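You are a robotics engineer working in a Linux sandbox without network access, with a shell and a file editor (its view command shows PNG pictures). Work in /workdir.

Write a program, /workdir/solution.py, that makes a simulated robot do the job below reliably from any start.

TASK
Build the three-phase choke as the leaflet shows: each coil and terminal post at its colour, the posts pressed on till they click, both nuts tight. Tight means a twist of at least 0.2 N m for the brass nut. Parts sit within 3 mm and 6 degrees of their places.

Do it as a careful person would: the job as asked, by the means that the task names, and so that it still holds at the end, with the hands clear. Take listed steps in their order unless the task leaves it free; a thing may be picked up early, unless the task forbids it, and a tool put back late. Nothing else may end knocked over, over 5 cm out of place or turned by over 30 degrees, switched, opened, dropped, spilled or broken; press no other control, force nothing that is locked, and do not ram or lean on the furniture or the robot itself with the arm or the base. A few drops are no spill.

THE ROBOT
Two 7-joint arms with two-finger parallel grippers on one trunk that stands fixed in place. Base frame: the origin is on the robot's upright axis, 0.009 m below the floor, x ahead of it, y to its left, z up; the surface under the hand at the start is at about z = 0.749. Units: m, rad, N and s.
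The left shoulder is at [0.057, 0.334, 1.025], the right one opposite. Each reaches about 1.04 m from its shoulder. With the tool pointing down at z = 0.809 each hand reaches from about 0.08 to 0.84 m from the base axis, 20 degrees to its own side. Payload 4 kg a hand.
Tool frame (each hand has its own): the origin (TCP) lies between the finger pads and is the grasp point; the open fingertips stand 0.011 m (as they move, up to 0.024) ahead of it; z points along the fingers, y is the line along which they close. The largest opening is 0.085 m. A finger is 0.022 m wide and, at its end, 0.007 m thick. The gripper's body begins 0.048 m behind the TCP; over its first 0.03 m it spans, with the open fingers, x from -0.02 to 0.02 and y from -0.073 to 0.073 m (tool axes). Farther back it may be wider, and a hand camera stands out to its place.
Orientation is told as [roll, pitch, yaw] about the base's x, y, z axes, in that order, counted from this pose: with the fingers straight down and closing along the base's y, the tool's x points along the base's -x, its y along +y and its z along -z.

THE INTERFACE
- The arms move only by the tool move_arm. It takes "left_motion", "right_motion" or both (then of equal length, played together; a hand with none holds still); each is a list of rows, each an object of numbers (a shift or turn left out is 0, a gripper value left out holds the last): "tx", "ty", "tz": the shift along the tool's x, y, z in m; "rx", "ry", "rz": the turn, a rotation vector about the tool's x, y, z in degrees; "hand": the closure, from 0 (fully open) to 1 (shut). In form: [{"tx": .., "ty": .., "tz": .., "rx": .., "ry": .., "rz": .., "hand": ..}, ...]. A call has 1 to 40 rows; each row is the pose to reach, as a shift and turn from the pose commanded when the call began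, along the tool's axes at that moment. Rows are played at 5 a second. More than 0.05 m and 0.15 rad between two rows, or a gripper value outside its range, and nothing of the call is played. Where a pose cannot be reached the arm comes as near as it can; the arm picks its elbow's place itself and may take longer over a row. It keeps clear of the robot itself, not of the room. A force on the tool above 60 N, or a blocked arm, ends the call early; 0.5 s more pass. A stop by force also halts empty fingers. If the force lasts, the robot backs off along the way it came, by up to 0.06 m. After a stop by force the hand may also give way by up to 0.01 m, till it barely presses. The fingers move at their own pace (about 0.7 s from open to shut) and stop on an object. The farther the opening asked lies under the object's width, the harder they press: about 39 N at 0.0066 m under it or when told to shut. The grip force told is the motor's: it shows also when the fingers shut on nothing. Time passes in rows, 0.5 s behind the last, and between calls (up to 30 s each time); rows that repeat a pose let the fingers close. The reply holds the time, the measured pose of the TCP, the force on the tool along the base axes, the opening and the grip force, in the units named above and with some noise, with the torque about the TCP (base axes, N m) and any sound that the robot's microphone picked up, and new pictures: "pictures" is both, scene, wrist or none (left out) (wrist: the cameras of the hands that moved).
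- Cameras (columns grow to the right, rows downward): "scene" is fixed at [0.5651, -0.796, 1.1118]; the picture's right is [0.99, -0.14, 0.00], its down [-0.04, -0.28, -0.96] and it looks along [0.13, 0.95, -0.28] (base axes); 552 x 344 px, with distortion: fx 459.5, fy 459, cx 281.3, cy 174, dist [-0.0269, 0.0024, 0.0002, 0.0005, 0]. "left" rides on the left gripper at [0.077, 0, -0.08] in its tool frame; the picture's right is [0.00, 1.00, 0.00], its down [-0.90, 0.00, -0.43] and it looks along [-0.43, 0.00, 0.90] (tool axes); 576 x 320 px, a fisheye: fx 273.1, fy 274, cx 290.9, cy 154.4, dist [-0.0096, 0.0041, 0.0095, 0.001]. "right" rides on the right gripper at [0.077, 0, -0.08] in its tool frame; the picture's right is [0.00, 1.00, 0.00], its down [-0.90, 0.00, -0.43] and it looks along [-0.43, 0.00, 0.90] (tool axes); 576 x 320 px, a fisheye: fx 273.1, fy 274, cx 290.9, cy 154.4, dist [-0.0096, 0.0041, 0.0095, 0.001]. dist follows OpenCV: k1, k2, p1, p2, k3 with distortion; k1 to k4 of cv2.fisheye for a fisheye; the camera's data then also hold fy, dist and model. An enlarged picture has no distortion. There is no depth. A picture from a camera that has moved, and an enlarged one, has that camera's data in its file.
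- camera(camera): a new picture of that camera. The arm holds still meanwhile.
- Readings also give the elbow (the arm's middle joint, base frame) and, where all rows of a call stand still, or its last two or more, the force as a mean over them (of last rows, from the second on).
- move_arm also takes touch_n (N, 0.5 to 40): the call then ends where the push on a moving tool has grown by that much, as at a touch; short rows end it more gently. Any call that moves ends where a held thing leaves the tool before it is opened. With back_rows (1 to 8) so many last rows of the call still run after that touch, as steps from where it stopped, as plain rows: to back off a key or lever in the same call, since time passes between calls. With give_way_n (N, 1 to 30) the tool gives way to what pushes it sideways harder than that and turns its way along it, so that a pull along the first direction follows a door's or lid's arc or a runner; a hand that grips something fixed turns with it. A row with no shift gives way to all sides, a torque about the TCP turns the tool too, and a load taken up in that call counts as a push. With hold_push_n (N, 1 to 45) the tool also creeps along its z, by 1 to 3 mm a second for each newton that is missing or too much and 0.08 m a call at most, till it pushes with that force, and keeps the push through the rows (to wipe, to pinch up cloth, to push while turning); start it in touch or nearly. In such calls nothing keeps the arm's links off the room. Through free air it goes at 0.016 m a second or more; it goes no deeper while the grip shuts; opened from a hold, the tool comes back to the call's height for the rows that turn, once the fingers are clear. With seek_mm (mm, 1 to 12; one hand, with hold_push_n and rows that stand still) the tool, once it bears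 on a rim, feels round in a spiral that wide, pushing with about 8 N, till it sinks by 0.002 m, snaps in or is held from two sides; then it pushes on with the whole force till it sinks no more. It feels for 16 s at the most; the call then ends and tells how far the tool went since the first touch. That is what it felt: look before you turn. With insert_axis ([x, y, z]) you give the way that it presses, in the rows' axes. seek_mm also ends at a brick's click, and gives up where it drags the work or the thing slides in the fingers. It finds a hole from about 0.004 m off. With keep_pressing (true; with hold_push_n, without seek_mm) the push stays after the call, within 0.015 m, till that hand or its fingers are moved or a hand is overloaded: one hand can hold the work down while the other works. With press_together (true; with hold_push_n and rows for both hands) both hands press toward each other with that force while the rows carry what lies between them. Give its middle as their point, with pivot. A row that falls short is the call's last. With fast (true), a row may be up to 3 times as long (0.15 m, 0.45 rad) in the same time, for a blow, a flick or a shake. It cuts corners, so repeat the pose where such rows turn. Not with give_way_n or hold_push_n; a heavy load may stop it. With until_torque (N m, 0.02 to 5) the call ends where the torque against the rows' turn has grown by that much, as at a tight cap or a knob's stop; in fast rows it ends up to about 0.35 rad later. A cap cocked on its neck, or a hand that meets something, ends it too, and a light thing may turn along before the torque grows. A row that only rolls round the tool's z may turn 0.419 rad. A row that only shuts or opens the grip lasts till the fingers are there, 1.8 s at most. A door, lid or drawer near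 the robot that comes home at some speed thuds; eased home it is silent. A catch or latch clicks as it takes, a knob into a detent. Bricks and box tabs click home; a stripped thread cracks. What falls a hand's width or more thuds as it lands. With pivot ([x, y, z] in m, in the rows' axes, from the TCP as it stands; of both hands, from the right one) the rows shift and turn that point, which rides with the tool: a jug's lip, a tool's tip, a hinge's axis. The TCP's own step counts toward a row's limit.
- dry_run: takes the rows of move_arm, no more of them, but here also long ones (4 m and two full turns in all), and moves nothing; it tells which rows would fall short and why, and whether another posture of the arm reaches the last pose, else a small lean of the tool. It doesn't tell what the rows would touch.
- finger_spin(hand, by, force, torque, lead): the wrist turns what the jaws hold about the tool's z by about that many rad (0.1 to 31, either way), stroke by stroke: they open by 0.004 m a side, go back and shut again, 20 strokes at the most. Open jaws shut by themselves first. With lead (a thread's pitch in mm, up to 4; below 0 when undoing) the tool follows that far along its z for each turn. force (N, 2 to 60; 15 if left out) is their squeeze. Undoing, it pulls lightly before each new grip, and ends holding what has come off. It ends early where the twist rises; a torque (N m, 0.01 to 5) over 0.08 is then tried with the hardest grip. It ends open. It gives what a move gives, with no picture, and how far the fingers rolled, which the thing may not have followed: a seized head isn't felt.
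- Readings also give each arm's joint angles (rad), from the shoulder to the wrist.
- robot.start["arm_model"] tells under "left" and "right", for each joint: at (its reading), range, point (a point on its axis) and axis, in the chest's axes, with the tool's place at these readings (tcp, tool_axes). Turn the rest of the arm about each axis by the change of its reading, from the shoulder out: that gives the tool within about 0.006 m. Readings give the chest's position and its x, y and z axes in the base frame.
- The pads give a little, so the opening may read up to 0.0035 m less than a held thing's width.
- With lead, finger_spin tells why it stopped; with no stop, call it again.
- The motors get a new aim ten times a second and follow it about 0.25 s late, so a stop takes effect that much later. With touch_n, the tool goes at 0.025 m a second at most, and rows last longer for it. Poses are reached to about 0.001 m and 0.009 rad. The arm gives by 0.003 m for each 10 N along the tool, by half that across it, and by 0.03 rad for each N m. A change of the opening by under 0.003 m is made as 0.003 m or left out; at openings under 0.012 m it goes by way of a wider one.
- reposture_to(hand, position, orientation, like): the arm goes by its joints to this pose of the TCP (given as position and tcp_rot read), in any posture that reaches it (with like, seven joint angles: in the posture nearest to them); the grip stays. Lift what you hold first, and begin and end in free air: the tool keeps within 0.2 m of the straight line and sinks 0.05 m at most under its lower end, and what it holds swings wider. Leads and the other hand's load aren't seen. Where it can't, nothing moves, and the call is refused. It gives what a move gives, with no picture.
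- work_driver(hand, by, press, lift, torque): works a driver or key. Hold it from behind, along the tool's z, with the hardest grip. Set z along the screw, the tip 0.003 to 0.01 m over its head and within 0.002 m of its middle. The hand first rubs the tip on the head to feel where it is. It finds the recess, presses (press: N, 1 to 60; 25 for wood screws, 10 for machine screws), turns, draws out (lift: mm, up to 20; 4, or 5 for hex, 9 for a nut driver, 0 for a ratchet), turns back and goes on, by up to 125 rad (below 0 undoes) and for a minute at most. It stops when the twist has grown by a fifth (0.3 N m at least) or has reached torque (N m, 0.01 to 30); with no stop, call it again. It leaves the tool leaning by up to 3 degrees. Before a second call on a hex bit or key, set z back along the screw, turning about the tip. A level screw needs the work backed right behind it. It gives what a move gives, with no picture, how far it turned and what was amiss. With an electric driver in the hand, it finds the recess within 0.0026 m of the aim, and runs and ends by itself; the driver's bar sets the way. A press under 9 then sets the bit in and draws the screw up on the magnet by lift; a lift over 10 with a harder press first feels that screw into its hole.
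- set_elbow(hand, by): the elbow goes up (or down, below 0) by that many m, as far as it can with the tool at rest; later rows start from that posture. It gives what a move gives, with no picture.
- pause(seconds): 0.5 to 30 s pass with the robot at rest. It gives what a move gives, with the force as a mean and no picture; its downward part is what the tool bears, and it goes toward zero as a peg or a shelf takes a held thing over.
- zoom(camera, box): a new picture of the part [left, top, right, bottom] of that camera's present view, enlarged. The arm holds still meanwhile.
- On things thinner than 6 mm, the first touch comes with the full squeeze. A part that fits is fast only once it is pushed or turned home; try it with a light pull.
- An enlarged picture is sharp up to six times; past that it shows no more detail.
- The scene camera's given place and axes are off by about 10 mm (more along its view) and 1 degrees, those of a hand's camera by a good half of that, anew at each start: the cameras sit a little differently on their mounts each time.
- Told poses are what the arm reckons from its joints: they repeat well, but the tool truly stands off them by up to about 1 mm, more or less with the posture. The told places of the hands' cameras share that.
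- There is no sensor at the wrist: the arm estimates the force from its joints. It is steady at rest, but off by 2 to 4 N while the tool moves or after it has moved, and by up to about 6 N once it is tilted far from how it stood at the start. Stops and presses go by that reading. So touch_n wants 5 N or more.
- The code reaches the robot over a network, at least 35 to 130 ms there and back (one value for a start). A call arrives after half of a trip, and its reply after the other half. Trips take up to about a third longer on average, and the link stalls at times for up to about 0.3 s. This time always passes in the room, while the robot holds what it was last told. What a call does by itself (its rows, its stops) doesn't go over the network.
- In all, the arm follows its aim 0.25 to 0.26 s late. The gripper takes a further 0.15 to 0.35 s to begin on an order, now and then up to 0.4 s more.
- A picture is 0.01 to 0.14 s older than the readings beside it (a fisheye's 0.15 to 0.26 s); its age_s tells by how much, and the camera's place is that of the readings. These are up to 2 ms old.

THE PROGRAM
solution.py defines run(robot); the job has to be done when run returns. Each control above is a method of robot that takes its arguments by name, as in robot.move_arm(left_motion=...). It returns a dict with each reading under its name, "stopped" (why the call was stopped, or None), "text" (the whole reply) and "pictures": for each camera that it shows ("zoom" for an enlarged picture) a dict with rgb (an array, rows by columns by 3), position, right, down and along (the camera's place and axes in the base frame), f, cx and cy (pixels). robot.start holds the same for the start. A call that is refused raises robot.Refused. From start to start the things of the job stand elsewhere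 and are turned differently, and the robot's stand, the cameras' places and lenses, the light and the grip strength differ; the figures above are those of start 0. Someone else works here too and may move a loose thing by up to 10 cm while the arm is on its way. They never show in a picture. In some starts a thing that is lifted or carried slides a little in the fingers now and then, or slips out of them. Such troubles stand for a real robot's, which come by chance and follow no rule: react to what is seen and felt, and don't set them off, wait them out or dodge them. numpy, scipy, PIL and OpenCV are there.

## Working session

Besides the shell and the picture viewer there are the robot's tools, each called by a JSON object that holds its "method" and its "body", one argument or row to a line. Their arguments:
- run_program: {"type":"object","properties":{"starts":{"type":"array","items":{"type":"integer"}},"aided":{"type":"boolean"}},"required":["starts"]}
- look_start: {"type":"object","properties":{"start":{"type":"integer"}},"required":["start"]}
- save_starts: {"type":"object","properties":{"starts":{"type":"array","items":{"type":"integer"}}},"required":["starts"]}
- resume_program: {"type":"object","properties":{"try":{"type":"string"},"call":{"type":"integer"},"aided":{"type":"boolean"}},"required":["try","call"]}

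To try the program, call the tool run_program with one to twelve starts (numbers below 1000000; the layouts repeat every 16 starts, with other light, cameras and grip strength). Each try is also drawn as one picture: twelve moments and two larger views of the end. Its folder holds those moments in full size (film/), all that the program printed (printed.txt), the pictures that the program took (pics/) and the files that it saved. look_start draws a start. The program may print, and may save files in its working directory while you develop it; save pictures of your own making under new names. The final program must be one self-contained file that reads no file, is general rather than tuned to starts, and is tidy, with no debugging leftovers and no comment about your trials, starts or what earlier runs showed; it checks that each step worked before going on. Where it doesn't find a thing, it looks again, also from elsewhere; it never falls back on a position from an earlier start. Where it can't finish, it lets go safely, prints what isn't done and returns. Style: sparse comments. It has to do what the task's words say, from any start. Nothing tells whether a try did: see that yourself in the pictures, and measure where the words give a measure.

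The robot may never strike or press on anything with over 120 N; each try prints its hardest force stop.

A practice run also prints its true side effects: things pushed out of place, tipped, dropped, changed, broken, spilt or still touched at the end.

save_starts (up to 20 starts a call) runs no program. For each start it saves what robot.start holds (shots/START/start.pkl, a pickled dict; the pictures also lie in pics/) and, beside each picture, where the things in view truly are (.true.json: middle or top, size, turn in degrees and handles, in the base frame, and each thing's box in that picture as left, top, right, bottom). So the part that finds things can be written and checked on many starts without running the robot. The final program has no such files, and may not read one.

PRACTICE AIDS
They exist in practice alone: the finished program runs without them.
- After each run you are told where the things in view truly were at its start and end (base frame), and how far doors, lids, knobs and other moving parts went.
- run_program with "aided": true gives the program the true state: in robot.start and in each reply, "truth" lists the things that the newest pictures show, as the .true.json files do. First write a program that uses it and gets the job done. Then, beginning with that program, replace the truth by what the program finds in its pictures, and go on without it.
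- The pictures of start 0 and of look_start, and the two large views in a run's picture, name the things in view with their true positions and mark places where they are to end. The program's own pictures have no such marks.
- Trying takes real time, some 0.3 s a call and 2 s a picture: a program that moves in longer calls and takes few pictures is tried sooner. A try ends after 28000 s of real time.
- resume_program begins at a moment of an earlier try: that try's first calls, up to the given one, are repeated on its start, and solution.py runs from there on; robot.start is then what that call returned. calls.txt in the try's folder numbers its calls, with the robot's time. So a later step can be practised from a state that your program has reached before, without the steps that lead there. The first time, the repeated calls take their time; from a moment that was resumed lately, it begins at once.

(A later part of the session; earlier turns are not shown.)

```bash
cd /workdir && for f in geo parts vision arm world hands job; do awk -v f=$f 'length>120 && !/#dbg/ {print f":"FNR":"$0}' dev/$f.py; done
```

```text
geo:155:                      + [(np.hypot(points[:, 0] - x, points[:, 1]) < radius) & (points[:, 2] > low) & (points[:, 2] < high)
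parts:137:    shape.patch([(r * np.cos(a / 2), r * np.sin(a / 2), z) for a in range(13) for r, z in ((10, 6), (10, 14), (6.5, 20))])
vision:34:        edges = cv2.Canny((8 * dx).astype(np.int16), (8 * dy).astype(np.int16), 2.2 * level, 4 * level, L2gradient=True) > 0
vision:35:        angle = 0.5 * np.arctan2(*(cv2.GaussianBlur(part.sum(2), (0, 0), 1.5) for part in (2 * dx * dy, dx * dx - dy * dy)))
vision:58:    """One shape in one view. Its poses are given in the parent frame; others are (shape, base pose) that may hide it."""
arm:208:        """0 for an easy pose, growing towards the joints' limits and where it has failed before, infinite beyond them."""
arm:225:        failures = sum(length((frame - other)[:2, 3]) < 0.012 and length((frame - other)[:3, :3]) < 0.25 for other in self.barred)
arm:271:                views.append(self.look(place(self.tool, lattice((0.022, 0.022, 0), 0.022) * (1, 1.4, 1) + (0, y, -0.002))))
world:13:    """A tool pose in a part's frame. The pads reach down to low (mm) and, if edge is given, no farther across than it."""
world:37:    def __init__(self, name, shape, looks, turns, holds=(), pinches=(), falls=(), reversible=False, brinks=(), weight=0.0):
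world:63:            for spin in np.linspace(0, 2 * np.pi, 1 if self.round else max(1, 4 * round(5 * np.sin(tilt))), endpoint=False):
world:71:        return [frame @ pose(self.centre, turn) @ pose(-self.centre) for turn in lattice((angle, angle, angle * (not self.round)), angle)]
world:92:COIL = Kind("coil", coil_shape(), "coloured", 2, grasps(56, 22, middle=46) + grasps(46, 22, (QUARTER,), middle=46, cost=0.5),
world:101:           [Pinch((0, 0, 10.5), "y", 25.3, 7.5), Pinch((0, 0, 16.4), "y", 25.3, 11.8), Pinch((3.8, 0, 10.5), "y", 25.3, 4.9),
world:104:            [Pinch((0, 0, 9.5), "y", 20, 7), Pinch((0, 0, 16.4), "y", 20, 9.3), Pinch((0, 0, 15), "z", 30, 7)], [(0, QUARTER, 0)])
world:209:        return np.any([shape.contains(place(inverse(at), points)) for shape, at in self.around(frame, *ignored)], axis=0).mean()
world:219:        plausible = {"marked": len(set(colours)) == 3, "grey": grey, "coloured": True}.get(kind.looks, colours == [kind.looks])
world:255:            leads = [lead for view in views for lead in scan(view, kind.shape, rests, np.r_[middle[:2], self.table], reach, slack, 0.1)
world:261:                                      lattice((3 * slack, 3 * slack, 0), slack / 2), slack / 2, self.leeway(kind, frame), None, 1,
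world:274:        _, frame = best_fit(sights, [frame], np.arange(-0.04, 0.06, 0.002)[:, None] * ray, 0.002, ANY_WAY, None, 2, (3, 2.5, 2, 1.5, 1))
world:286:        rests = [flat(0, 0, 0, yaw) @ way for way in kind.tumbles for yaw in np.arange(0, 2 * np.pi, 2 * slack / radius)]
world:290:                     for lead in scan(view, kind.shape, rests, np.r_[spot[:2], self.table + height], (reach, reach), slack, 0.15)]
world:293:                     if self.chromas(kind, [Sight(view, kind.shape)], frame) and self.overlap(kind, frame, ignored) < 0.45]
world:294:            found += [self.fit_freely(kind, [frame], view, views, ignored) for *_, frame, view in distinct(leads, 0.008, most)]
hands:103:                for other, at in others + [(hand_shape(round(arm.width, 3)), spot), (self.load.kind.shape, spot @ self.held)]:
hands:133:            score, frame = best_fit([sight], kind.wobbles(part.frame, 0.06), lattice((0.006, 0.006, 0.01), 1.2 * MM), MM,
hands:199:            self.bench.put(part, other.frame @ flat(0, 0, 0, np.pi * (kind is BAR and other.colours != part.colours)), other.propped)
hands:217:                self.confirm(part, bench.candidates(kind, self.overviews(SURVEY_SPOTS + OUTER_SPOTS, aside), *WHOLE_TABLE, ignored, True))
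hands:228:        """The cost of bringing the open hand down to a pose from this far above it. It stays out of the room behind the kit."""
hands:253:            for grasp in chain(kind.grasps[:1] if upright else kind.grasps, kind.grasps_from_above(start) if anyhow else ()):
hands:258:                        cost = self.effort(arm, tool, grasp.opening, room, reliefs, kind.weight) + 0.1 * (arm is not self.arm)
hands:271:                efforts[key] = cheapest((self.effort(pickup.arm, goal @ pickup.hold, pickup.opening, rise, reliefs, part.kind.weight)
hands:296:        places = zip_longest(*(islice(self.free_places(part, near, [way]), 0, 160 // len(ways), 4) for way in ways if pickups))
hands:317:        plan = not fallen and self.relay(part, self.pickups(part, part.frame), near, standing, direct) or can_stand(part.frame)
hands:411:            hold = next((hold for hold in holds if arm.strain(shifted(part.frame @ hold, (0.006, 0, 0.022))) < np.inf), None)
hands:415:            for distance, turn, veer in product(np.arange(2, 18) * 0.015, (0, 0.25, -0.25, 0.5, -0.5), (0, 0.15, -0.15)):
hands:422:                onward = [self.plan(part, self.pickups(part, shifted(goal, (error, 0, 0))), goals, rise) for error in (-0.003, 0.007)]
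hands:434:        for heading, lean in product(np.arange(8) * np.pi / 4 + np.arctan2(way[1], way[0]), (0, 0.2, -0.2, 0.4, -0.4, 0.6, -0.6)):
hands:437:            offset = spot - tips.mean(0) * (1, 1, 0) - ahead * (((tips - tips.mean(0)) @ ahead).max() + 0.003) - UP * tips[:, 2].min()
hands:438:            sink = min(-max(reliefs[0].rise(points + offset + share * way) for share in np.linspace(0, 1, 9)) - 0.0015, 0.011)
hands:441:                cost = abs(lean) - 50 * sink + max(self.effort(arm, frame, 0, 0.03, reliefs) for frame in (tool, shifted(tool, way)))
hands:442:                yield Plan(cost + 10 * length(way), arm, -0.008, 0, inverse(part.frame) @ tool, part.frame, shifted(part.frame, way))
hands:477:                 if other is not part and other.kind in (COIL, POST, NUT, BAR, YOKE) and not (other.built or other.lost)]
hands:559:                if self.effort(arm, goal @ inverse(self.held), self.held_width + 0.012, 0.04, reliefs, kind.weight) < np.inf:
job:63:        base, choke = (Relief([(shape, site)], bench.table, 0.007) for shape in (FOOT.shape, block_shape(93, 28, ROD_Z)))
job:208:        plan = cheapest(Plan(cost + 0.3 * (arm is not self.arm) + self.effort(arm, frame @ hold, opening, 0.045, reliefs),
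job:277:        holds = [(2 * lean, tool_pose((0, 0, 0.025), k * np.pi / 6, lean) @ pose((-0.006 * bool(lean), 0, 0.005 - tip_depth(0.009))))
job:295:        sleeves, nuts = (sorted(bench.of(kind), key=lambda part: part.frame[:3, 3] @ foot.frame[:3, 0]) for kind in (SLEEVE, NUT))
job:296:        coils, posts = (sorted(bench.of(kind), key=lambda part: foot.colours.index(part.colours[0])) for kind in (COIL, POST))
job:305:                *(fit(pack, 0, far * y, 0, far * aside) for pack, y, aside in zip(packs, (11, 0.9, -10.1), (-2.5, -2.5, 0))),
```

```bash
cd /workdir && ls dev && wc -l dev/*.py && grep -n STAND_PITCH dev/*.py; for m in geo parts vision arm world hands job; do awk -v m=$m 'length>120 && !/#dbg/ {print m":"NR": "$0}' dev/$m.py; done
```

```text
arm.py
build.py
cases.py
dbg.py
dry.py
ed.py
fault.py
fuzz.py
geo.py
hands.py
job.py
m1.pkl
m1.py
m2.pkl
m2.py
m3.py
m4.pkl
m4.py
m5.py
meas.py
off.py
p_survey.py
parts.py
probe_base.py
srch.py
vision.py
world.py
   274 dev/arm.py
    11 dev/build.py
    28 dev/cases.py
    36 dev/dbg.py
    70 dev/dry.py
     4 dev/ed.py
    31 dev/fault.py
    24 dev/fuzz.py
   187 dev/geo.py
   561 dev/hands.py
   357 dev/job.py
    40 dev/m1.py
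    45 dev/m2.py
    17 dev/m3.py
    22 dev/m4.py
    54 dev/m5.py
    67 dev/meas.py
    85 dev/off.py
    18 dev/p_survey.py
   226 dev/parts.py
    42 dev/probe_base.py
    31 dev/srch.py
   250 dev/vision.py
   327 dev/world.py
  2807 total
dev/parts.py:8:RACK_FLOOR, RACK_PITCH, STAND_PITCH = 6.0, 44.0, 52.0
geo:155:                       + [(np.hypot(points[:, 0] - x, points[:, 1]) < radius) & (points[:, 2] > low) & (points[:, 2] < high)
parts:137:     shape.patch([(r * np.cos(a / 2), r * np.sin(a / 2), z) for a in range(13) for r, z in ((10, 6), (10, 14), (6.5, 20))])
vision:34:         edges = cv2.Canny((8 * dx).astype(np.int16), (8 * dy).astype(np.int16), 2.2 * level, 4 * level, L2gradient=True) > 0
vision:35:         angle = 0.5 * np.arctan2(*(cv2.GaussianBlur(part.sum(2), (0, 0), 1.5) for part in (2 * dx * dy, dx * dx - dy * dy)))
vision:58:     """One shape in one view. Its poses are given in the parent frame; others are (shape, base pose) that may hide it."""
arm:208:         """0 for an easy pose, growing towards the joints' limits and where it has failed before, infinite beyond them."""
arm:225:         failures = sum(length((frame - other)[:2, 3]) < 0.012 and length((frame - other)[:3, :3]) < 0.25 for other in self.barred)
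arm:271:                 views.append(self.look(place(self.tool, lattice((0.022, 0.022, 0), 0.022) * (1, 1.4, 1) + (0, y, -0.002))))
world:13:     """A tool pose in a part's frame. The pads reach down to low (mm) and, if edge is given, no farther across than it."""
world:37:     def __init__(self, name, shape, looks, turns, holds=(), pinches=(), falls=(), reversible=False, brinks=(), weight=0.0):
world:63:             for spin in np.linspace(0, 2 * np.pi, 1 if self.round else max(1, 4 * round(5 * np.sin(tilt))), endpoint=False):
world:71:         return [frame @ pose(self.centre, turn) @ pose(-self.centre) for turn in lattice((angle, angle, angle * (not self.round)), angle)]
world:92: COIL = Kind("coil", coil_shape(), "coloured", 2, grasps(56, 22, middle=46) + grasps(46, 22, (QUARTER,), middle=46, cost=0.5),
world:101:            [Pinch((0, 0, 10.5), "y", 25.3, 7.5), Pinch((0, 0, 16.4), "y", 25.3, 11.8), Pinch((3.8, 0, 10.5), "y", 25.3, 4.9),
world:104:             [Pinch((0, 0, 9.5), "y", 20, 7), Pinch((0, 0, 16.4), "y", 20, 9.3), Pinch((0, 0, 15), "z", 30, 7)], [(0, QUARTER, 0)])
world:209:         return np.any([shape.contains(place(inverse(at), points)) for shape, at in self.around(frame, *ignored)], axis=0).mean()
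world:219:         plausible = {"marked": len(set(colours)) == 3, "grey": grey, "coloured": True}.get(kind.looks, colours == [kind.looks])
world:255:             leads = [lead for view in views for lead in scan(view, kind.shape, rests, np.r_[middle[:2], self.table], reach, slack, 0.1)
world:261:                                       lattice((3 * slack, 3 * slack, 0), slack / 2), slack / 2, self.leeway(kind, frame), None, 1,
world:274:         _, frame = best_fit(sights, [frame], np.arange(-0.04, 0.06, 0.002)[:, None] * ray, 0.002, ANY_WAY, None, 2, (3, 2.5, 2, 1.5, 1))
world:286:         rests = [flat(0, 0, 0, yaw) @ way for way in kind.tumbles for yaw in np.arange(0, 2 * np.pi, 2 * slack / radius)]
world:290:                      for lead in scan(view, kind.shape, rests, np.r_[spot[:2], self.table + height], (reach, reach), slack, 0.15)]
world:293:                      if self.chromas(kind, [Sight(view, kind.shape)], frame) and self.overlap(kind, frame, ignored) < 0.45]
world:294:             found += [self.fit_freely(kind, [frame], view, views, ignored) for *_, frame, view in distinct(leads, 0.008, most)]
hands:103:                 for other, at in others + [(hand_shape(round(arm.width, 3)), spot), (self.load.kind.shape, spot @ self.held)]:
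hands:133:             score, frame = best_fit([sight], kind.wobbles(part.frame, 0.06), lattice((0.006, 0.006, 0.01), 1.2 * MM), MM,
hands:199:             self.bench.put(part, other.frame @ flat(0, 0, 0, np.pi * (kind is BAR and other.colours != part.colours)), other.propped)
hands:217:                 self.confirm(part, bench.candidates(kind, self.overviews(SURVEY_SPOTS + OUTER_SPOTS, aside), *WHOLE_TABLE, ignored, True))
hands:228:         """The cost of bringing the open hand down to a pose from this far above it. It stays out of the room behind the kit."""
hands:253:             for grasp in chain(kind.grasps[:1] if upright else kind.grasps, kind.grasps_from_above(start) if anyhow else ()):
hands:258:                         cost = self.effort(arm, tool, grasp.opening, room, reliefs, kind.weight) + 0.1 * (arm is not self.arm)
hands:271:                 efforts[key] = cheapest((self.effort(pickup.arm, goal @ pickup.hold, pickup.opening, rise, reliefs, part.kind.weight)
hands:296:         places = zip_longest(*(islice(self.free_places(part, near, [way]), 0, 160 // len(ways), 4) for way in ways if pickups))
hands:317:         plan = not fallen and self.relay(part, self.pickups(part, part.frame), near, standing, direct) or can_stand(part.frame)
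hands:411:             hold = next((hold for hold in holds if arm.strain(shifted(part.frame @ hold, (0.006, 0, 0.022))) < np.inf), None)
hands:415:             for distance, turn, veer in product(np.arange(2, 18) * 0.015, (0, 0.25, -0.25, 0.5, -0.5), (0, 0.15, -0.15)):
hands:422:                 onward = [self.plan(part, self.pickups(part, shifted(goal, (error, 0, 0))), goals, rise) for error in (-0.003, 0.007)]
hands:434:         for heading, lean in product(np.arange(8) * np.pi / 4 + np.arctan2(way[1], way[0]), (0, 0.2, -0.2, 0.4, -0.4, 0.6, -0.6)):
hands:437:             offset = spot - tips.mean(0) * (1, 1, 0) - ahead * (((tips - tips.mean(0)) @ ahead).max() + 0.003) - UP * tips[:, 2].min()
hands:438:             sink = min(-max(reliefs[0].rise(points + offset + share * way) for share in np.linspace(0, 1, 9)) - 0.0015, 0.011)
hands:441:                 cost = abs(lean) - 50 * sink + max(self.effort(arm, frame, 0, 0.03, reliefs) for frame in (tool, shifted(tool, way)))
hands:442:                 yield Plan(cost + 10 * length(way), arm, -0.008, 0, inverse(part.frame) @ tool, part.frame, shifted(part.frame, way))
hands:477:                  if other is not part and other.kind in (COIL, POST, NUT, BAR, YOKE) and not (other.built or other.lost)]
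hands:559:                 if self.effort(arm, goal @ inverse(self.held), self.held_width + 0.012, 0.04, reliefs, kind.weight) < np.inf:
job:63:         base, choke = (Relief([(shape, site)], bench.table, 0.007) for shape in (FOOT.shape, block_shape(93, 28, ROD_Z)))
job:208:         plan = cheapest(Plan(cost + 0.3 * (arm is not self.arm) + self.effort(arm, frame @ hold, opening, 0.045, reliefs),
job:277:         holds = [(2 * lean, tool_pose((0, 0, 0.025), k * np.pi / 6, lean) @ pose((-0.006 * bool(lean), 0, 0.005 - tip_depth(0.009))))
job:295:         sleeves, nuts = (sorted(bench.of(kind), key=lambda part: part.frame[:3, 3] @ foot.frame[:3, 0]) for kind in (SLEEVE, NUT))
job:296:         coils, posts = (sorted(bench.of(kind), key=lambda part: foot.colours.index(part.colours[0])) for kind in (COIL, POST))
job:305:                 *(fit(pack, 0, far * y, 0, far * aside) for pack, y, aside in zip(packs, (11, 0.9, -10.1), (-2.5, -2.5, 0))),
```

```bash
cd /workdir && cat dev/ed.py dev/build.py dry.sh
```

```text
def sub(fn,a,b,cnt=1):
    fn='/workdir/dev/'+fn+'.py'; s=open(fn).read(); assert s.count(a)>=1,(fn,a); open(fn,'w').write(s.replace(a,b,cnt))
def between(fn,a,b,new):
    fn='/workdir/dev/'+fn+'.py'; s=open(fn).read(); i=s.index(a); j=s.index(b,i) if b else len(s); open(fn,'w').write(s[:i]+new+s[j:])
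import sys,re
final='final' in sys.argv
extra=[a for a in sys.argv[1:] if a!='final']
mods=['geo','parts','vision','arm','world','hands','job']+extra+([] if final else ['dbg'])
out=''
for m in mods:
    s=open(f'/workdir/dev/{m}.py').read()
    s=re.sub(r'^from (geo|parts|vision|arm|world|hands|job) import \*\n+','',s,flags=re.M)
    if final: s=re.sub(r'^.*#dbg\n','',s,flags=re.M)
    out+=s.rstrip('\n')+'\n\n\n'
open('/workdir/solution.py','w').write(out.rstrip('\n')+'\n')
#!/bin/bash
cd /workdir; (python3 dev/dry.py 0 1 2 3 4 5 6 7 > /tmp/a.txt 2>&1 & python3 dev/dry.py 8 9 10 11 12 13 14 15 > /tmp/b.txt 2>&1; wait); cat /tmp/a.txt /tmp/b.txt
```

```bash
cd /workdir && cp -r dev /tmp/dev_pre_tidy && cat dev/geo.py dev/arm.py
```

```text
import re
from collections import namedtuple
from contextlib import suppress
from functools import cached_property, lru_cache
from itertools import chain, islice, permutations, product, takewhile, zip_longest

import cv2
import numpy as np
from scipy.ndimage import maximum_filter1d
from scipy.spatial.transform import Rotation

MM = 0.001
UP = np.array([0.0, 0.0, 1.0])


# ---------------------------------------------------------------- poses

def pose(shift=(0, 0, 0), turn=None):
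    out = np.eye(4)
    out[:3, 3] = shift
    if turn is not None:
        turn = np.asarray(turn, float)
        out[:3, :3] = turn if turn.ndim == 2 else Rotation.from_rotvec(turn).as_matrix()
    return out


def flat(x, y, z, yaw=0.0):
    return pose((x, y, z), (0, 0, yaw))


def inverse(frame):
    return pose(-frame[:3, :3].T @ frame[:3, 3], frame[:3, :3].T)


def place(frame, points):
    return np.asarray(points, float) @ frame[:3, :3].T + frame[:3, 3]


def shifted(frame, shift):
    return pose(frame[:3, 3] + shift, frame[:3, :3])


def turned(frame, yaw):
    return pose(frame[:3, 3], flat(0, 0, 0, yaw)[:3, :3] @ frame[:3, :3])


def turn_of(frame):
    return Rotation.from_matrix(frame[:3, :3]).as_rotvec()


def yaw_of(frame):
    return float(np.arctan2(frame[1, 0], frame[0, 0]))


def tilt_of(frame):
    return float(np.arccos(np.clip(frame[2, 2], -1, 1)))


def wrap(angle, period=2 * np.pi):
    return (angle + period / 2) % period - period / 2


def length(vector):
    return float(np.linalg.norm(vector))


def unit(vectors):
    return vectors / np.maximum(np.linalg.norm(vectors, axis=-1, keepdims=True), 1e-12)


# ---------------------------------------------------------------- shapes

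class Shape:
    """Edges to match in pictures, patches of one colour, and convex solids. Built in mm."""

    def __init__(self, step=2.0):
        self.step = step
        self.points, self.tangents = np.zeros((0, 3)), np.zeros((0, 3))
        self.radii, self.trust = np.zeros(0), np.zeros(0)
        self.boxes, self.drums, self.patches = [], [], []

    def add(self, points, tangents, trust, radius=0.0):
        count = len(points)
        self.points = np.vstack([self.points, points * MM])
        self.tangents = np.vstack([self.tangents, np.broadcast_to(tangents, (count, 3))])
        self.radii = np.r_[self.radii, np.full(count, radius * MM)]
        self.trust = np.r_[self.trust, np.full(count, trust)]

    def line(self, a, b, trust=1.0, radius=0.0):
        a, b = np.array(a, float), np.array(b, float)
        count = max(1, round(length(b - a) / self.step))
        share = (np.arange(count)[:, None] + 0.5) / count
        self.add(a + share * (b - a), unit(b - a), trust, radius)

    def ring(self, x, z, radius, trust=1.0):
        count = max(12, round(2 * np.pi * radius / self.step))
        angle = np.arange(count) * 2 * np.pi / count
        cos, sin = np.cos(angle), np.sin(angle)
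        self.add(np.c_[x + radius * cos, radius * sin, np.full(count, z)], np.c_[-sin, cos, 0 * cos], trust)

    def frame(self, x, y, z, half_x, half_y, corner=0.0, trust=1.0):
        for side in (-1, 1):
            self.line((x - half_x + corner, y + side * half_y, z), (x + half_x - corner, y + side * half_y, z), trust)
            self.line((x + side * half_x, y - half_y + corner, z), (x + side * half_x, y + half_y - corner, z), trust)

    def patch(self, points):
        self.patches.append(np.array(points, float) * MM)

    def box(self, x, y, low, high, half_x, half_y):
        self.boxes.append(np.array([[x - half_x, y - half_y, low], [x + half_x, y + half_y, high]]) * MM)

    def plate(self, low, high, half_x, half_y, corner):
        self.box(0, 0, low, high, half_x, half_y - corner)
        self.box(0, 0, low, high, half_x - corner, half_y)

    def drum(self, x, low, high, radius, trust=1.0):
        self.drums.append(np.array([x, low, high, radius]) * MM)
        if trust:
            for side in (-1, 1):
                self.line((x, 0, low), (x, 0, high), trust, side * radius)

    def include(self, other, shift):
        self.add(other.points / MM + shift, other.tangents, other.trust)
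        self.boxes += [box + np.multiply(shift, MM) for box in other.boxes]
        self.patches = [np.vstack(self.patches + [other.patches[0] + np.multiply(shift, MM)])]

    @lru_cache(None)
    def hulls(self, longest):
        """The corners of the solids, each cut into pieces no longer than this."""
        def cuts(low, high):
            ends = np.linspace(low, high, int((high - low) / longest) + 2)
            return list(zip(ends, ends[1:]))

        angle = np.arange(12) * np.pi / 6
        return ([np.array(list(product(*piece))) for box in self.boxes for piece in product(*map(cuts, *box))]
                + [np.vstack([np.c_[x + radius * np.cos(angle), radius * np.sin(angle), 0 * angle + z] for z in piece])
                   for x, low, high, radius in self.drums for piece in cuts(low, high)])

    @cached_property
    def skin(self):
        """Points all over the solids' faces."""
        points = []
        for low, high in self.boxes:
            grid = np.array(list(product(*(np.linspace(a, b, int((b - a) / 0.008) + 2) for a, b in zip(low, high)))))
            points.append(grid[(np.isclose(grid, low) | np.isclose(grid, high)).any(1)])
        for x, low, high, radius in self.drums:
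            points.append([(x, 0, low)])
            for angle in np.linspace(0, 2 * np.pi, max(8, int(radius / 0.002)), endpoint=False):
                points.append([(x + radius * np.cos(angle), radius * np.sin(angle), z)
                               for z in np.linspace(low, high, int((high - low) / 0.012) + 2)])
        return np.vstack(points)

    def contains(self, points):
        return np.any([((points > low) & (points < high)).all(1) for low, high in self.boxes]
                      + [(np.hypot(points[:, 0] - x, points[:, 1]) < radius) & (points[:, 2] > low) & (points[:, 2] < high)
                         for x, low, high, radius in self.drums], axis=0)

    def edge_points(self, eye):
        """The samples, with those on a drum's axis moved out to its outline as seen from the eye."""
        points = self.points.copy()
        limb = self.radii != 0
        way = eye[:2] - points[limb, :2]
        radius = self.radii[limb, None]
        sine = np.minimum(np.abs(radius) / np.maximum(np.linalg.norm(way, axis=1, keepdims=True), 1e-9), 1)
        way = unit(way)
        points[limb, :2] += np.abs(radius) * sine * way + radius * np.sqrt(1 - sine ** 2) * way[:, ::-1] * (-1, 1)
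        return points

    def hides(self, eye, points, grow=-0.08 * MM):
        rays = points - eye
        rays = np.where(np.abs(rays) < 1e-9, 1e-9, rays)
        hidden = np.zeros(len(points), bool)
        for low, high in self.boxes:
            a, b = (low - grow - eye) / rays, (high + grow - eye) / rays
            enter, leave = np.minimum(a, b).max(1), np.maximum(a, b).min(1)
            hidden |= np.maximum(enter, 0) < np.minimum(leave, 1)
        for x, low, high, radius in self.drums:
            start = eye[:2] - (x, 0)
            square = (rays[:, :2] ** 2).sum(1)
            middle = -(rays[:, :2] @ start) / square
            half = middle ** 2 - (start @ start - (radius + grow) ** 2) / square
            root = np.sqrt(np.maximum(half, 0))
            a, b = (low - grow - eye[2]) / rays[:, 2], (high + grow - eye[2]) / rays[:, 2]
            enter = np.maximum(np.maximum(middle - root, np.minimum(a, b)), 0)
            leave = np.minimum(np.minimum(middle + root, np.maximum(a, b)), 1)
            hidden |= (half > 0) & (enter < leave)
        return hidden
from vision import *

# ---------------------------------------------------------------- the arms

DOWNWARD = np.diag([-1.0, 1.0, -1.0])
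UPPER_ARM, FOREARM, WRIST_TO_TCP = 0.4208, 0.3144, 0.3095
LONGEST_REACH, SHOULDER_TORQUE = 0.727, 35.0
WIDEST = 0.085
USUAL_POSTURE = [-0.5, 0.45, -0.9, 1.5, 0.35, 1.35, 2.6]


class Trouble(Exception):
    """The job cannot go on."""


class Mishap(Trouble):
    """A step went wrong in a way that may be mended."""


def tool_pose(position, heading=0.0, lean=0.0):
    """Fingers down and leaning ahead by lean; at heading 0 they close along y, with the camera on the robot's side."""
    return pose(position, Rotation.from_euler("yz", (-lean, heading)).as_matrix() @ DOWNWARD)


def closure(width):
    return float(np.interp(width, (0, 0.0171, 0.0428, 0.065, WIDEST), (1, 0.8, 0.5, 0.24, 0)))


class Arm:
    def __init__(self, robot, name):
        self.robot, self.name = robot, name
        self.side = 1 if name == "left" else -1
        start = robot.start
        self.shoulder = np.add(start["chest position"], start["arm_model"][name]["point"][1])
        self.shoulder[:2] = np.add(start["chest position"], start["arm_model"][name]["point"][0])[:2]
        self.heard, self.barred = [], []
        self.read(start)
        self.lens = start["pictures"][name]
        self.told_mount = self.mount = inverse(self.tool) @ self.told_camera(self.lens)
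        self.aim, self.doubt = self.tool, np.diag([0.002 ** 2] * 3 + [0.01 ** 2] * 3)

    @staticmethod
    def told_camera(picture):
        axes = np.c_[picture["right"], picture["down"], picture["along"]]
        return pose(picture["position"], Rotation.from_matrix(axes).as_matrix())

    def read(self, reply):
        self.reply = reply
        self.tool = pose(reply[self.name + "_position"],
                         Rotation.from_euler("xyz", reply[self.name + "_tcp_rot"]).as_matrix() @ DOWNWARD)
        self.width = float(reply[self.name + "_grip_width"])
        self.force = np.array(reply[self.name + "_force"], float)
        self.joints = np.array(reply[self.name + "_joint angles"], float)
        self.heard += re.findall("[a-z]+", str(reply.get("heard") or ""))

    def lose_aim(self):
        self.aim, self.doubt = self.tool, np.diag([0.004 ** 2] * 3 + [0.015 ** 2] * 3)

    def trim_aim(self):
        """In free air the reading scatters round the commanded pose: filter it into the estimate of that pose."""
        gain = self.doubt @ np.linalg.inv(self.doubt + np.diag([0.00035 ** 2] * 3 + [0.005 ** 2] * 3))
        step = gain @ np.r_[self.tool[:3, 3] - self.aim[:3, 3], turn_of(self.tool @ inverse(self.aim))]
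        self.aim = pose(self.aim[:3, 3] + step[:3], pose(turn=step[3:])[:3, :3] @ self.aim[:3, :3])
        self.doubt = self.doubt - gain @ self.doubt + np.diag([0.00006 ** 2] * 3 + [0.0003 ** 2] * 3)

    def play(self, frames, width=None, **options):
        """Go through these tool poses, one a row. Gives why the arm stopped early, or None."""
        for first in range(0, len(frames), 40):
            batch, rows = frames[first:first + 40], []
            for frame in batch:
                step = inverse(self.aim) @ frame
                values = np.round(np.r_[step[:3, 3], np.degrees(turn_of(step))], 6).tolist()
                rows.append(dict(zip(("tx", "ty", "tz", "rx", "ry", "rz"), values)))
                if width is not None:
                    rows[-1]["hand"] = closure(width)
            self.read(self.robot.move_arm(**{self.name + "_motion": rows}, **options))
            stop = self.reply["stopped"] or ("out of reach" if "out of reach" in self.reply["text"] else None)
            way = batch[-1][:3, 3] - self.aim[:3, 3]
            carry = np.eye(6)
            carry[:3, 3:] = np.cross(way, np.eye(3))
            self.doubt = carry @ self.doubt @ carry.T
            if "hold_push_n" in options or "give_way_n" in options or (stop and "row's line" not in stop):
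                self.lose_aim()
            elif stop:
                self.aim = shifted(self.aim, unit(way) * (unit(way) @ (self.tool - self.aim)[:3, 3]))
                self.doubt[:3, :3] += 0.0006 ** 2 * np.outer(unit(way), unit(way))
            else:
                self.aim = batch[-1]
            if stop:
                return stop
        return None

    def heading(self, frame):
        """A pose's turn about the upright, counted within the wrist's range, and the lean that remains."""
        turn = frame[:3, :3] @ DOWNWARD
        middle = 2.1 * self.side
        heading = middle + wrap(np.arctan2(turn[1, 0] - turn[0, 1], turn[0, 0] + turn[1, 1]) - middle)
        return heading, turn_of(pose(turn=turn) @ flat(0, 0, 0, -heading))

    def between(self, start, end, step=0.03):
        (heading_a, lean_a), (heading_b, lean_b) = self.heading(start), self.heading(end)
        way = (end - start)[:3, 3]
        turn = np.hypot(heading_b - heading_a, length(lean_b - lean_a))
        count = max(1, int(np.ceil(max(length(way) / step, turn / 0.115) - 1e-6)))
        return [pose(start[:3, 3] + share * way, lean_a + share * (lean_b - lean_a))
                @ tool_pose((0, 0, 0), heading_a + share * (heading_b - heading_a))
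                for share in np.arange(1, count + 1) / count]

    def glide(self, frames, width=None):
        """Move through free air and come to rest."""
        stop = self.play(frames + frames[-1:], width)
        if stop == "out of reach":
            self.barred.append(frames[-1])
        if stop:
            raise Mishap(f"the {self.name} arm stopped: {stop}")
        self.trim_aim()

    def go(self, frame, width=None, step=0.03):
        self.glide(self.between(self.aim, frame, step), width)

    def shift(self, way, step=0.01):
        self.go(shifted(self.aim, way), None, step)

    def settle(self, frame, point=(0, 0, 0)):
        """Take this pose as truly as the arm can, above all at one point of the tool frame."""
        self.go(frame, None, 0.012)
        for _ in range(3):
            error = turn_of(frame @ inverse(self.tool))
            note("    settle", np.round(error * 1e3, 1), np.round((frame - self.tool)[:3, 3] * 1e3, 2))  #dbg
            if length(error) < 0.0045:
                break
            self.go(pose(frame[:3, 3], pose(turn=error)[:3, :3] @ self.aim[:3, :3]))
        self.shift(place(frame, point) - self.aim[:3, 3] - self.tool[:3, :3] @ point)

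    def feel(self, *legs, force=7.0):
        """Shift the tool along legs (way, step) until it touches something. Gives whether it did."""
        frames = [self.aim]
        for way, step in legs:
            frames += self.between(frames[-1], shifted(frames[-1], way), step)
        stop = self.play(frames[1:] + frames[-1:], touch_n=force)
        if stop and "force" not in stop:
            raise Mishap(f"the {self.name} arm stopped: {stop}")
        return stop is not None

    def sink(self, height, careful=0.0, force=7.0):
        """Feel down to this height of the tool, slowly over the first careful metres and the last few mm."""
        depth = self.aim[2, 3] - height
        first = min(careful, depth)
        middle = max(depth - first - 0.008, 0)
        legs = ((first, 0.0012), (middle, 0.004), (depth - first - middle, 0.0012))
        return self.feel(*((-UP * way, step) for way, step in legs if way > 0), force=force)

    def press(self, most):
        """Push down, harder and harder, until something snaps; then take the load off again."""
        start, zero, sounds = self.aim, self.force, len(self.heard)
        for _ in range(14):
            push = self.force - zero
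            if push[2] > most or "snap" in self.heard[sounds:]:
                break
            step = np.r_[push[:2] * 0.2 * MM, -np.clip(most + 2 - push[2], 2, 12) * 0.4 * MM]
            stop = self.play([shifted(self.aim, share * step) for share in (0.5, 1, 1)])
            note("    press", np.round((self.aim - start)[:3, 3] * 1e3, 1), np.round((self.tool - start)[:3, 3] * 1e3, 1), self.force - zero)  #dbg
            if stop:
                break
        for _ in range(3):
            push = self.force - zero
            goal = pose(self.tool[:3, 3], start[:3, :3]) if push[2] > 12 else shifted(self.aim, push * 0.3 * MM)
            self.play(self.between(self.aim, goal, 0.003) + [goal])
            note("    ease", np.round((self.aim - start)[:3, 3] * 1e3, 1), np.round((self.tool - start)[:3, 3] * 1e3, 1), self.force - zero)  #dbg
            if length(self.force - zero) < 6:
                break

    def spin(self, angle, pitch, torque, force):
        """Screw what lies between the fingers. Gives how far they rolled, and whether the twist stopped them."""
        lead = float(np.copysign(pitch, angle))
        reply = self.robot.finger_spin(hand=self.name, by=float(angle), lead=lead, torque=torque, force=force)
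        self.read(reply)
        self.lose_aim()
        return float(reply.get("fingers rolled", 0)), bool(re.search("twist|too hard", reply["stopped"] or ""))

    def untwist(self):
        """Roll the wrist back from the end of its range."""
        roll = self.side * (np.clip(self.joints[6], -2, 2) - self.joints[6])
        if roll:
            self.glide([self.aim @ flat(0, 0, 0, share * roll) for share in np.arange(1, 10) / 9])

    def set_width(self, width):
        self.play([self.aim] * 3, width)

    def pulled_in(self, frame):
        """This pose, drawn level towards the shoulder until the arm is long enough."""
        span = self.span(frame)
        excess = length(span[:2]) - np.sqrt(max(LONGEST_REACH ** 2 - span[2] ** 2, 0.01))
        return shifted(frame, np.r_[-max(excess, 0) * unit(span[:2]), 0])

    def eased(self, frame):
        """A pose near this one that the arm can pass through: drawn in, and less leaned or turned if need be."""
        heading, lean = self.heading(frame)
        inward = np.sign(1.5 * self.side - heading)
        poses = (self.pulled_in(pose(frame[:3, 3], share * lean) @ tool_pose((0, 0, 0), heading + inward * turn))
                 for turn, share in product((0, 0.2, 0.4), (1, 0.75, 0.5, 0.25, 0)))
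        return next((spot for spot in poses if self.strain(spot) < np.inf), self.pulled_in(frame))

    def span(self, frame):
        return frame[:3, 3] - WRIST_TO_TCP * frame[:3, 2] - self.shoulder

    def strain(self, frame, weight=0.0):
        """0 for an easy pose, growing towards the joints' limits and where it has failed before, infinite beyond them."""
        span = self.span(frame)
        reach = length(span)
        torque = 29.5 * length(span[:2]) + (10.5 + weight) * length(frame[:2, 3] - self.shoulder[:2])
        if not 0.27 < reach <= LONGEST_REACH + 1e-6 or torque > SHOULDER_TORQUE:
            return np.inf
        line, outward = unit(span), unit(np.cross(UP, span))
        along = (UPPER_ARM ** 2 - FOREARM ** 2 + reach ** 2) / (2 * reach)
        bow = np.cos(0.35) * np.cross(line, outward) + np.sin(0.35) * self.side * outward
        elbow = along * line + np.sqrt(UPPER_ARM ** 2 - along ** 2) * bow
        forearm = unit(span - elbow)
        hinge = unit(np.cross(forearm, frame[:3, 2]))
        twist = np.arccos(np.clip(hinge @ unit(np.cross(elbow, span)), -1, 1))
        bend = np.arccos(np.clip(forearm @ frame[:3, 2], -1, 1))
        roll = wrap(np.pi + self.side * np.arctan2(hinge @ frame[:3, 0], hinge @ frame[:3, 1]) - 1) + 1
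        if not (0.25 < bend < 2.0 and twist < 2.0 and -1.5 < roll < 3.2):
            return np.inf
        failures = sum(length((frame - other)[:2, 3]) < 0.012 and length((frame - other)[:3, :3]) < 0.25 for other in self.barred)
        excesses = reach - 0.69, torque - SHOULDER_TORQUE + 1.5, 0.5 - bend, roll - 2.8, twist - 1.2
        return float(np.maximum(excesses, 0) @ (15, 0.6, 2, 2, 1) + failures)

    def is_wound(self):
        """Whether the upper arm has tipped over backwards or the elbow has swung in."""
        note("  posture", self.name, np.round(self.joints, 1), np.zeros(3))  #dbg
        return not (self.joints[1] > 0.1 and -2.4 < self.joints[2] < 0.05)

    def unwind(self):
        """Take the usual posture, elbow up and out, with the hand high in front of the shoulder."""
        note("unwind", self.name)  #dbg
        with suppress(self.robot.Refused):
            self.read(self.robot.reposture_to(hand=self.name, position=(self.shoulder + (0.43, 0, 0.03)).tolist(),
                                              orientation=[0, 0, 0], like=USUAL_POSTURE))
            self.lose_aim()

    def vantage(self, point, distance, aside=0.0):
        """The most upright pose from which the camera sees a point from this distance, clear of the fingers."""
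        way = point - self.shoulder
        for lean in np.arange(0, 1.0, 0.05):
            frame = tool_pose((0, 0, 0), np.arctan2(way[1], way[0]) * 0.5, lean) @ flat(0, 0, 0, -self.side * aside)
            frame[:3, 3] = point - place(frame @ self.mount, (0, -0.17 * distance, distance))
            if self.strain(frame) < 0.6:
                break
        return self.pulled_in(frame)

    def look(self, points):
        """An enlarged picture that takes in these points of the base frame."""
        seen = place(inverse(self.tool @ self.mount), points)
        angle = np.arctan2(np.linalg.norm(seen[:, :2], axis=1), seen[:, 2])
        pixels = unit(seen[:, :2]) * angle[:, None] * self.lens["f"] + (self.lens["cx"], self.lens["cy"])
        size = np.array(self.lens["rgb"].shape[1::-1])
        low, high = np.clip(pixels.min(0), 0, size), np.clip(pixels.max(0), 0, size)
        half = max((high - low).max() / 2, 24)
        middle = np.clip((low + high) / 2, 24, size - 24)
        box = np.r_[np.maximum(middle - half, 0), np.minimum(middle + half, size)]
        picture = self.robot.zoom(camera=self.name, box=[int(edge) for edge in box])["pictures"]["zoom"]
        return View(picture, self.told_camera(picture) @ inverse(self.told_mount), self.mount, self.width)

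    def calibrate(self):
        """Find how the camera truly sits on the hand. Gives whether the fingers were clearly seen."""
        self.mount, views = self.told_mount, []
        for width, spots in ((WIDEST, (-0.043, 0.043)), (0.03, (0,))):
            self.play([self.aim] * 4, width)
            for y in spots:
                views.append(self.look(place(self.tool, lattice((0.022, 0.022, 0), 0.022) * (1, 1.4, 1) + (0, y, -0.002))))
        score, self.mount = fit_mount(views)
        note("calibrated", round(score, 2), mm(inverse(self.told_mount) @ self.mount))  #dbg
        return score > 0.65
```

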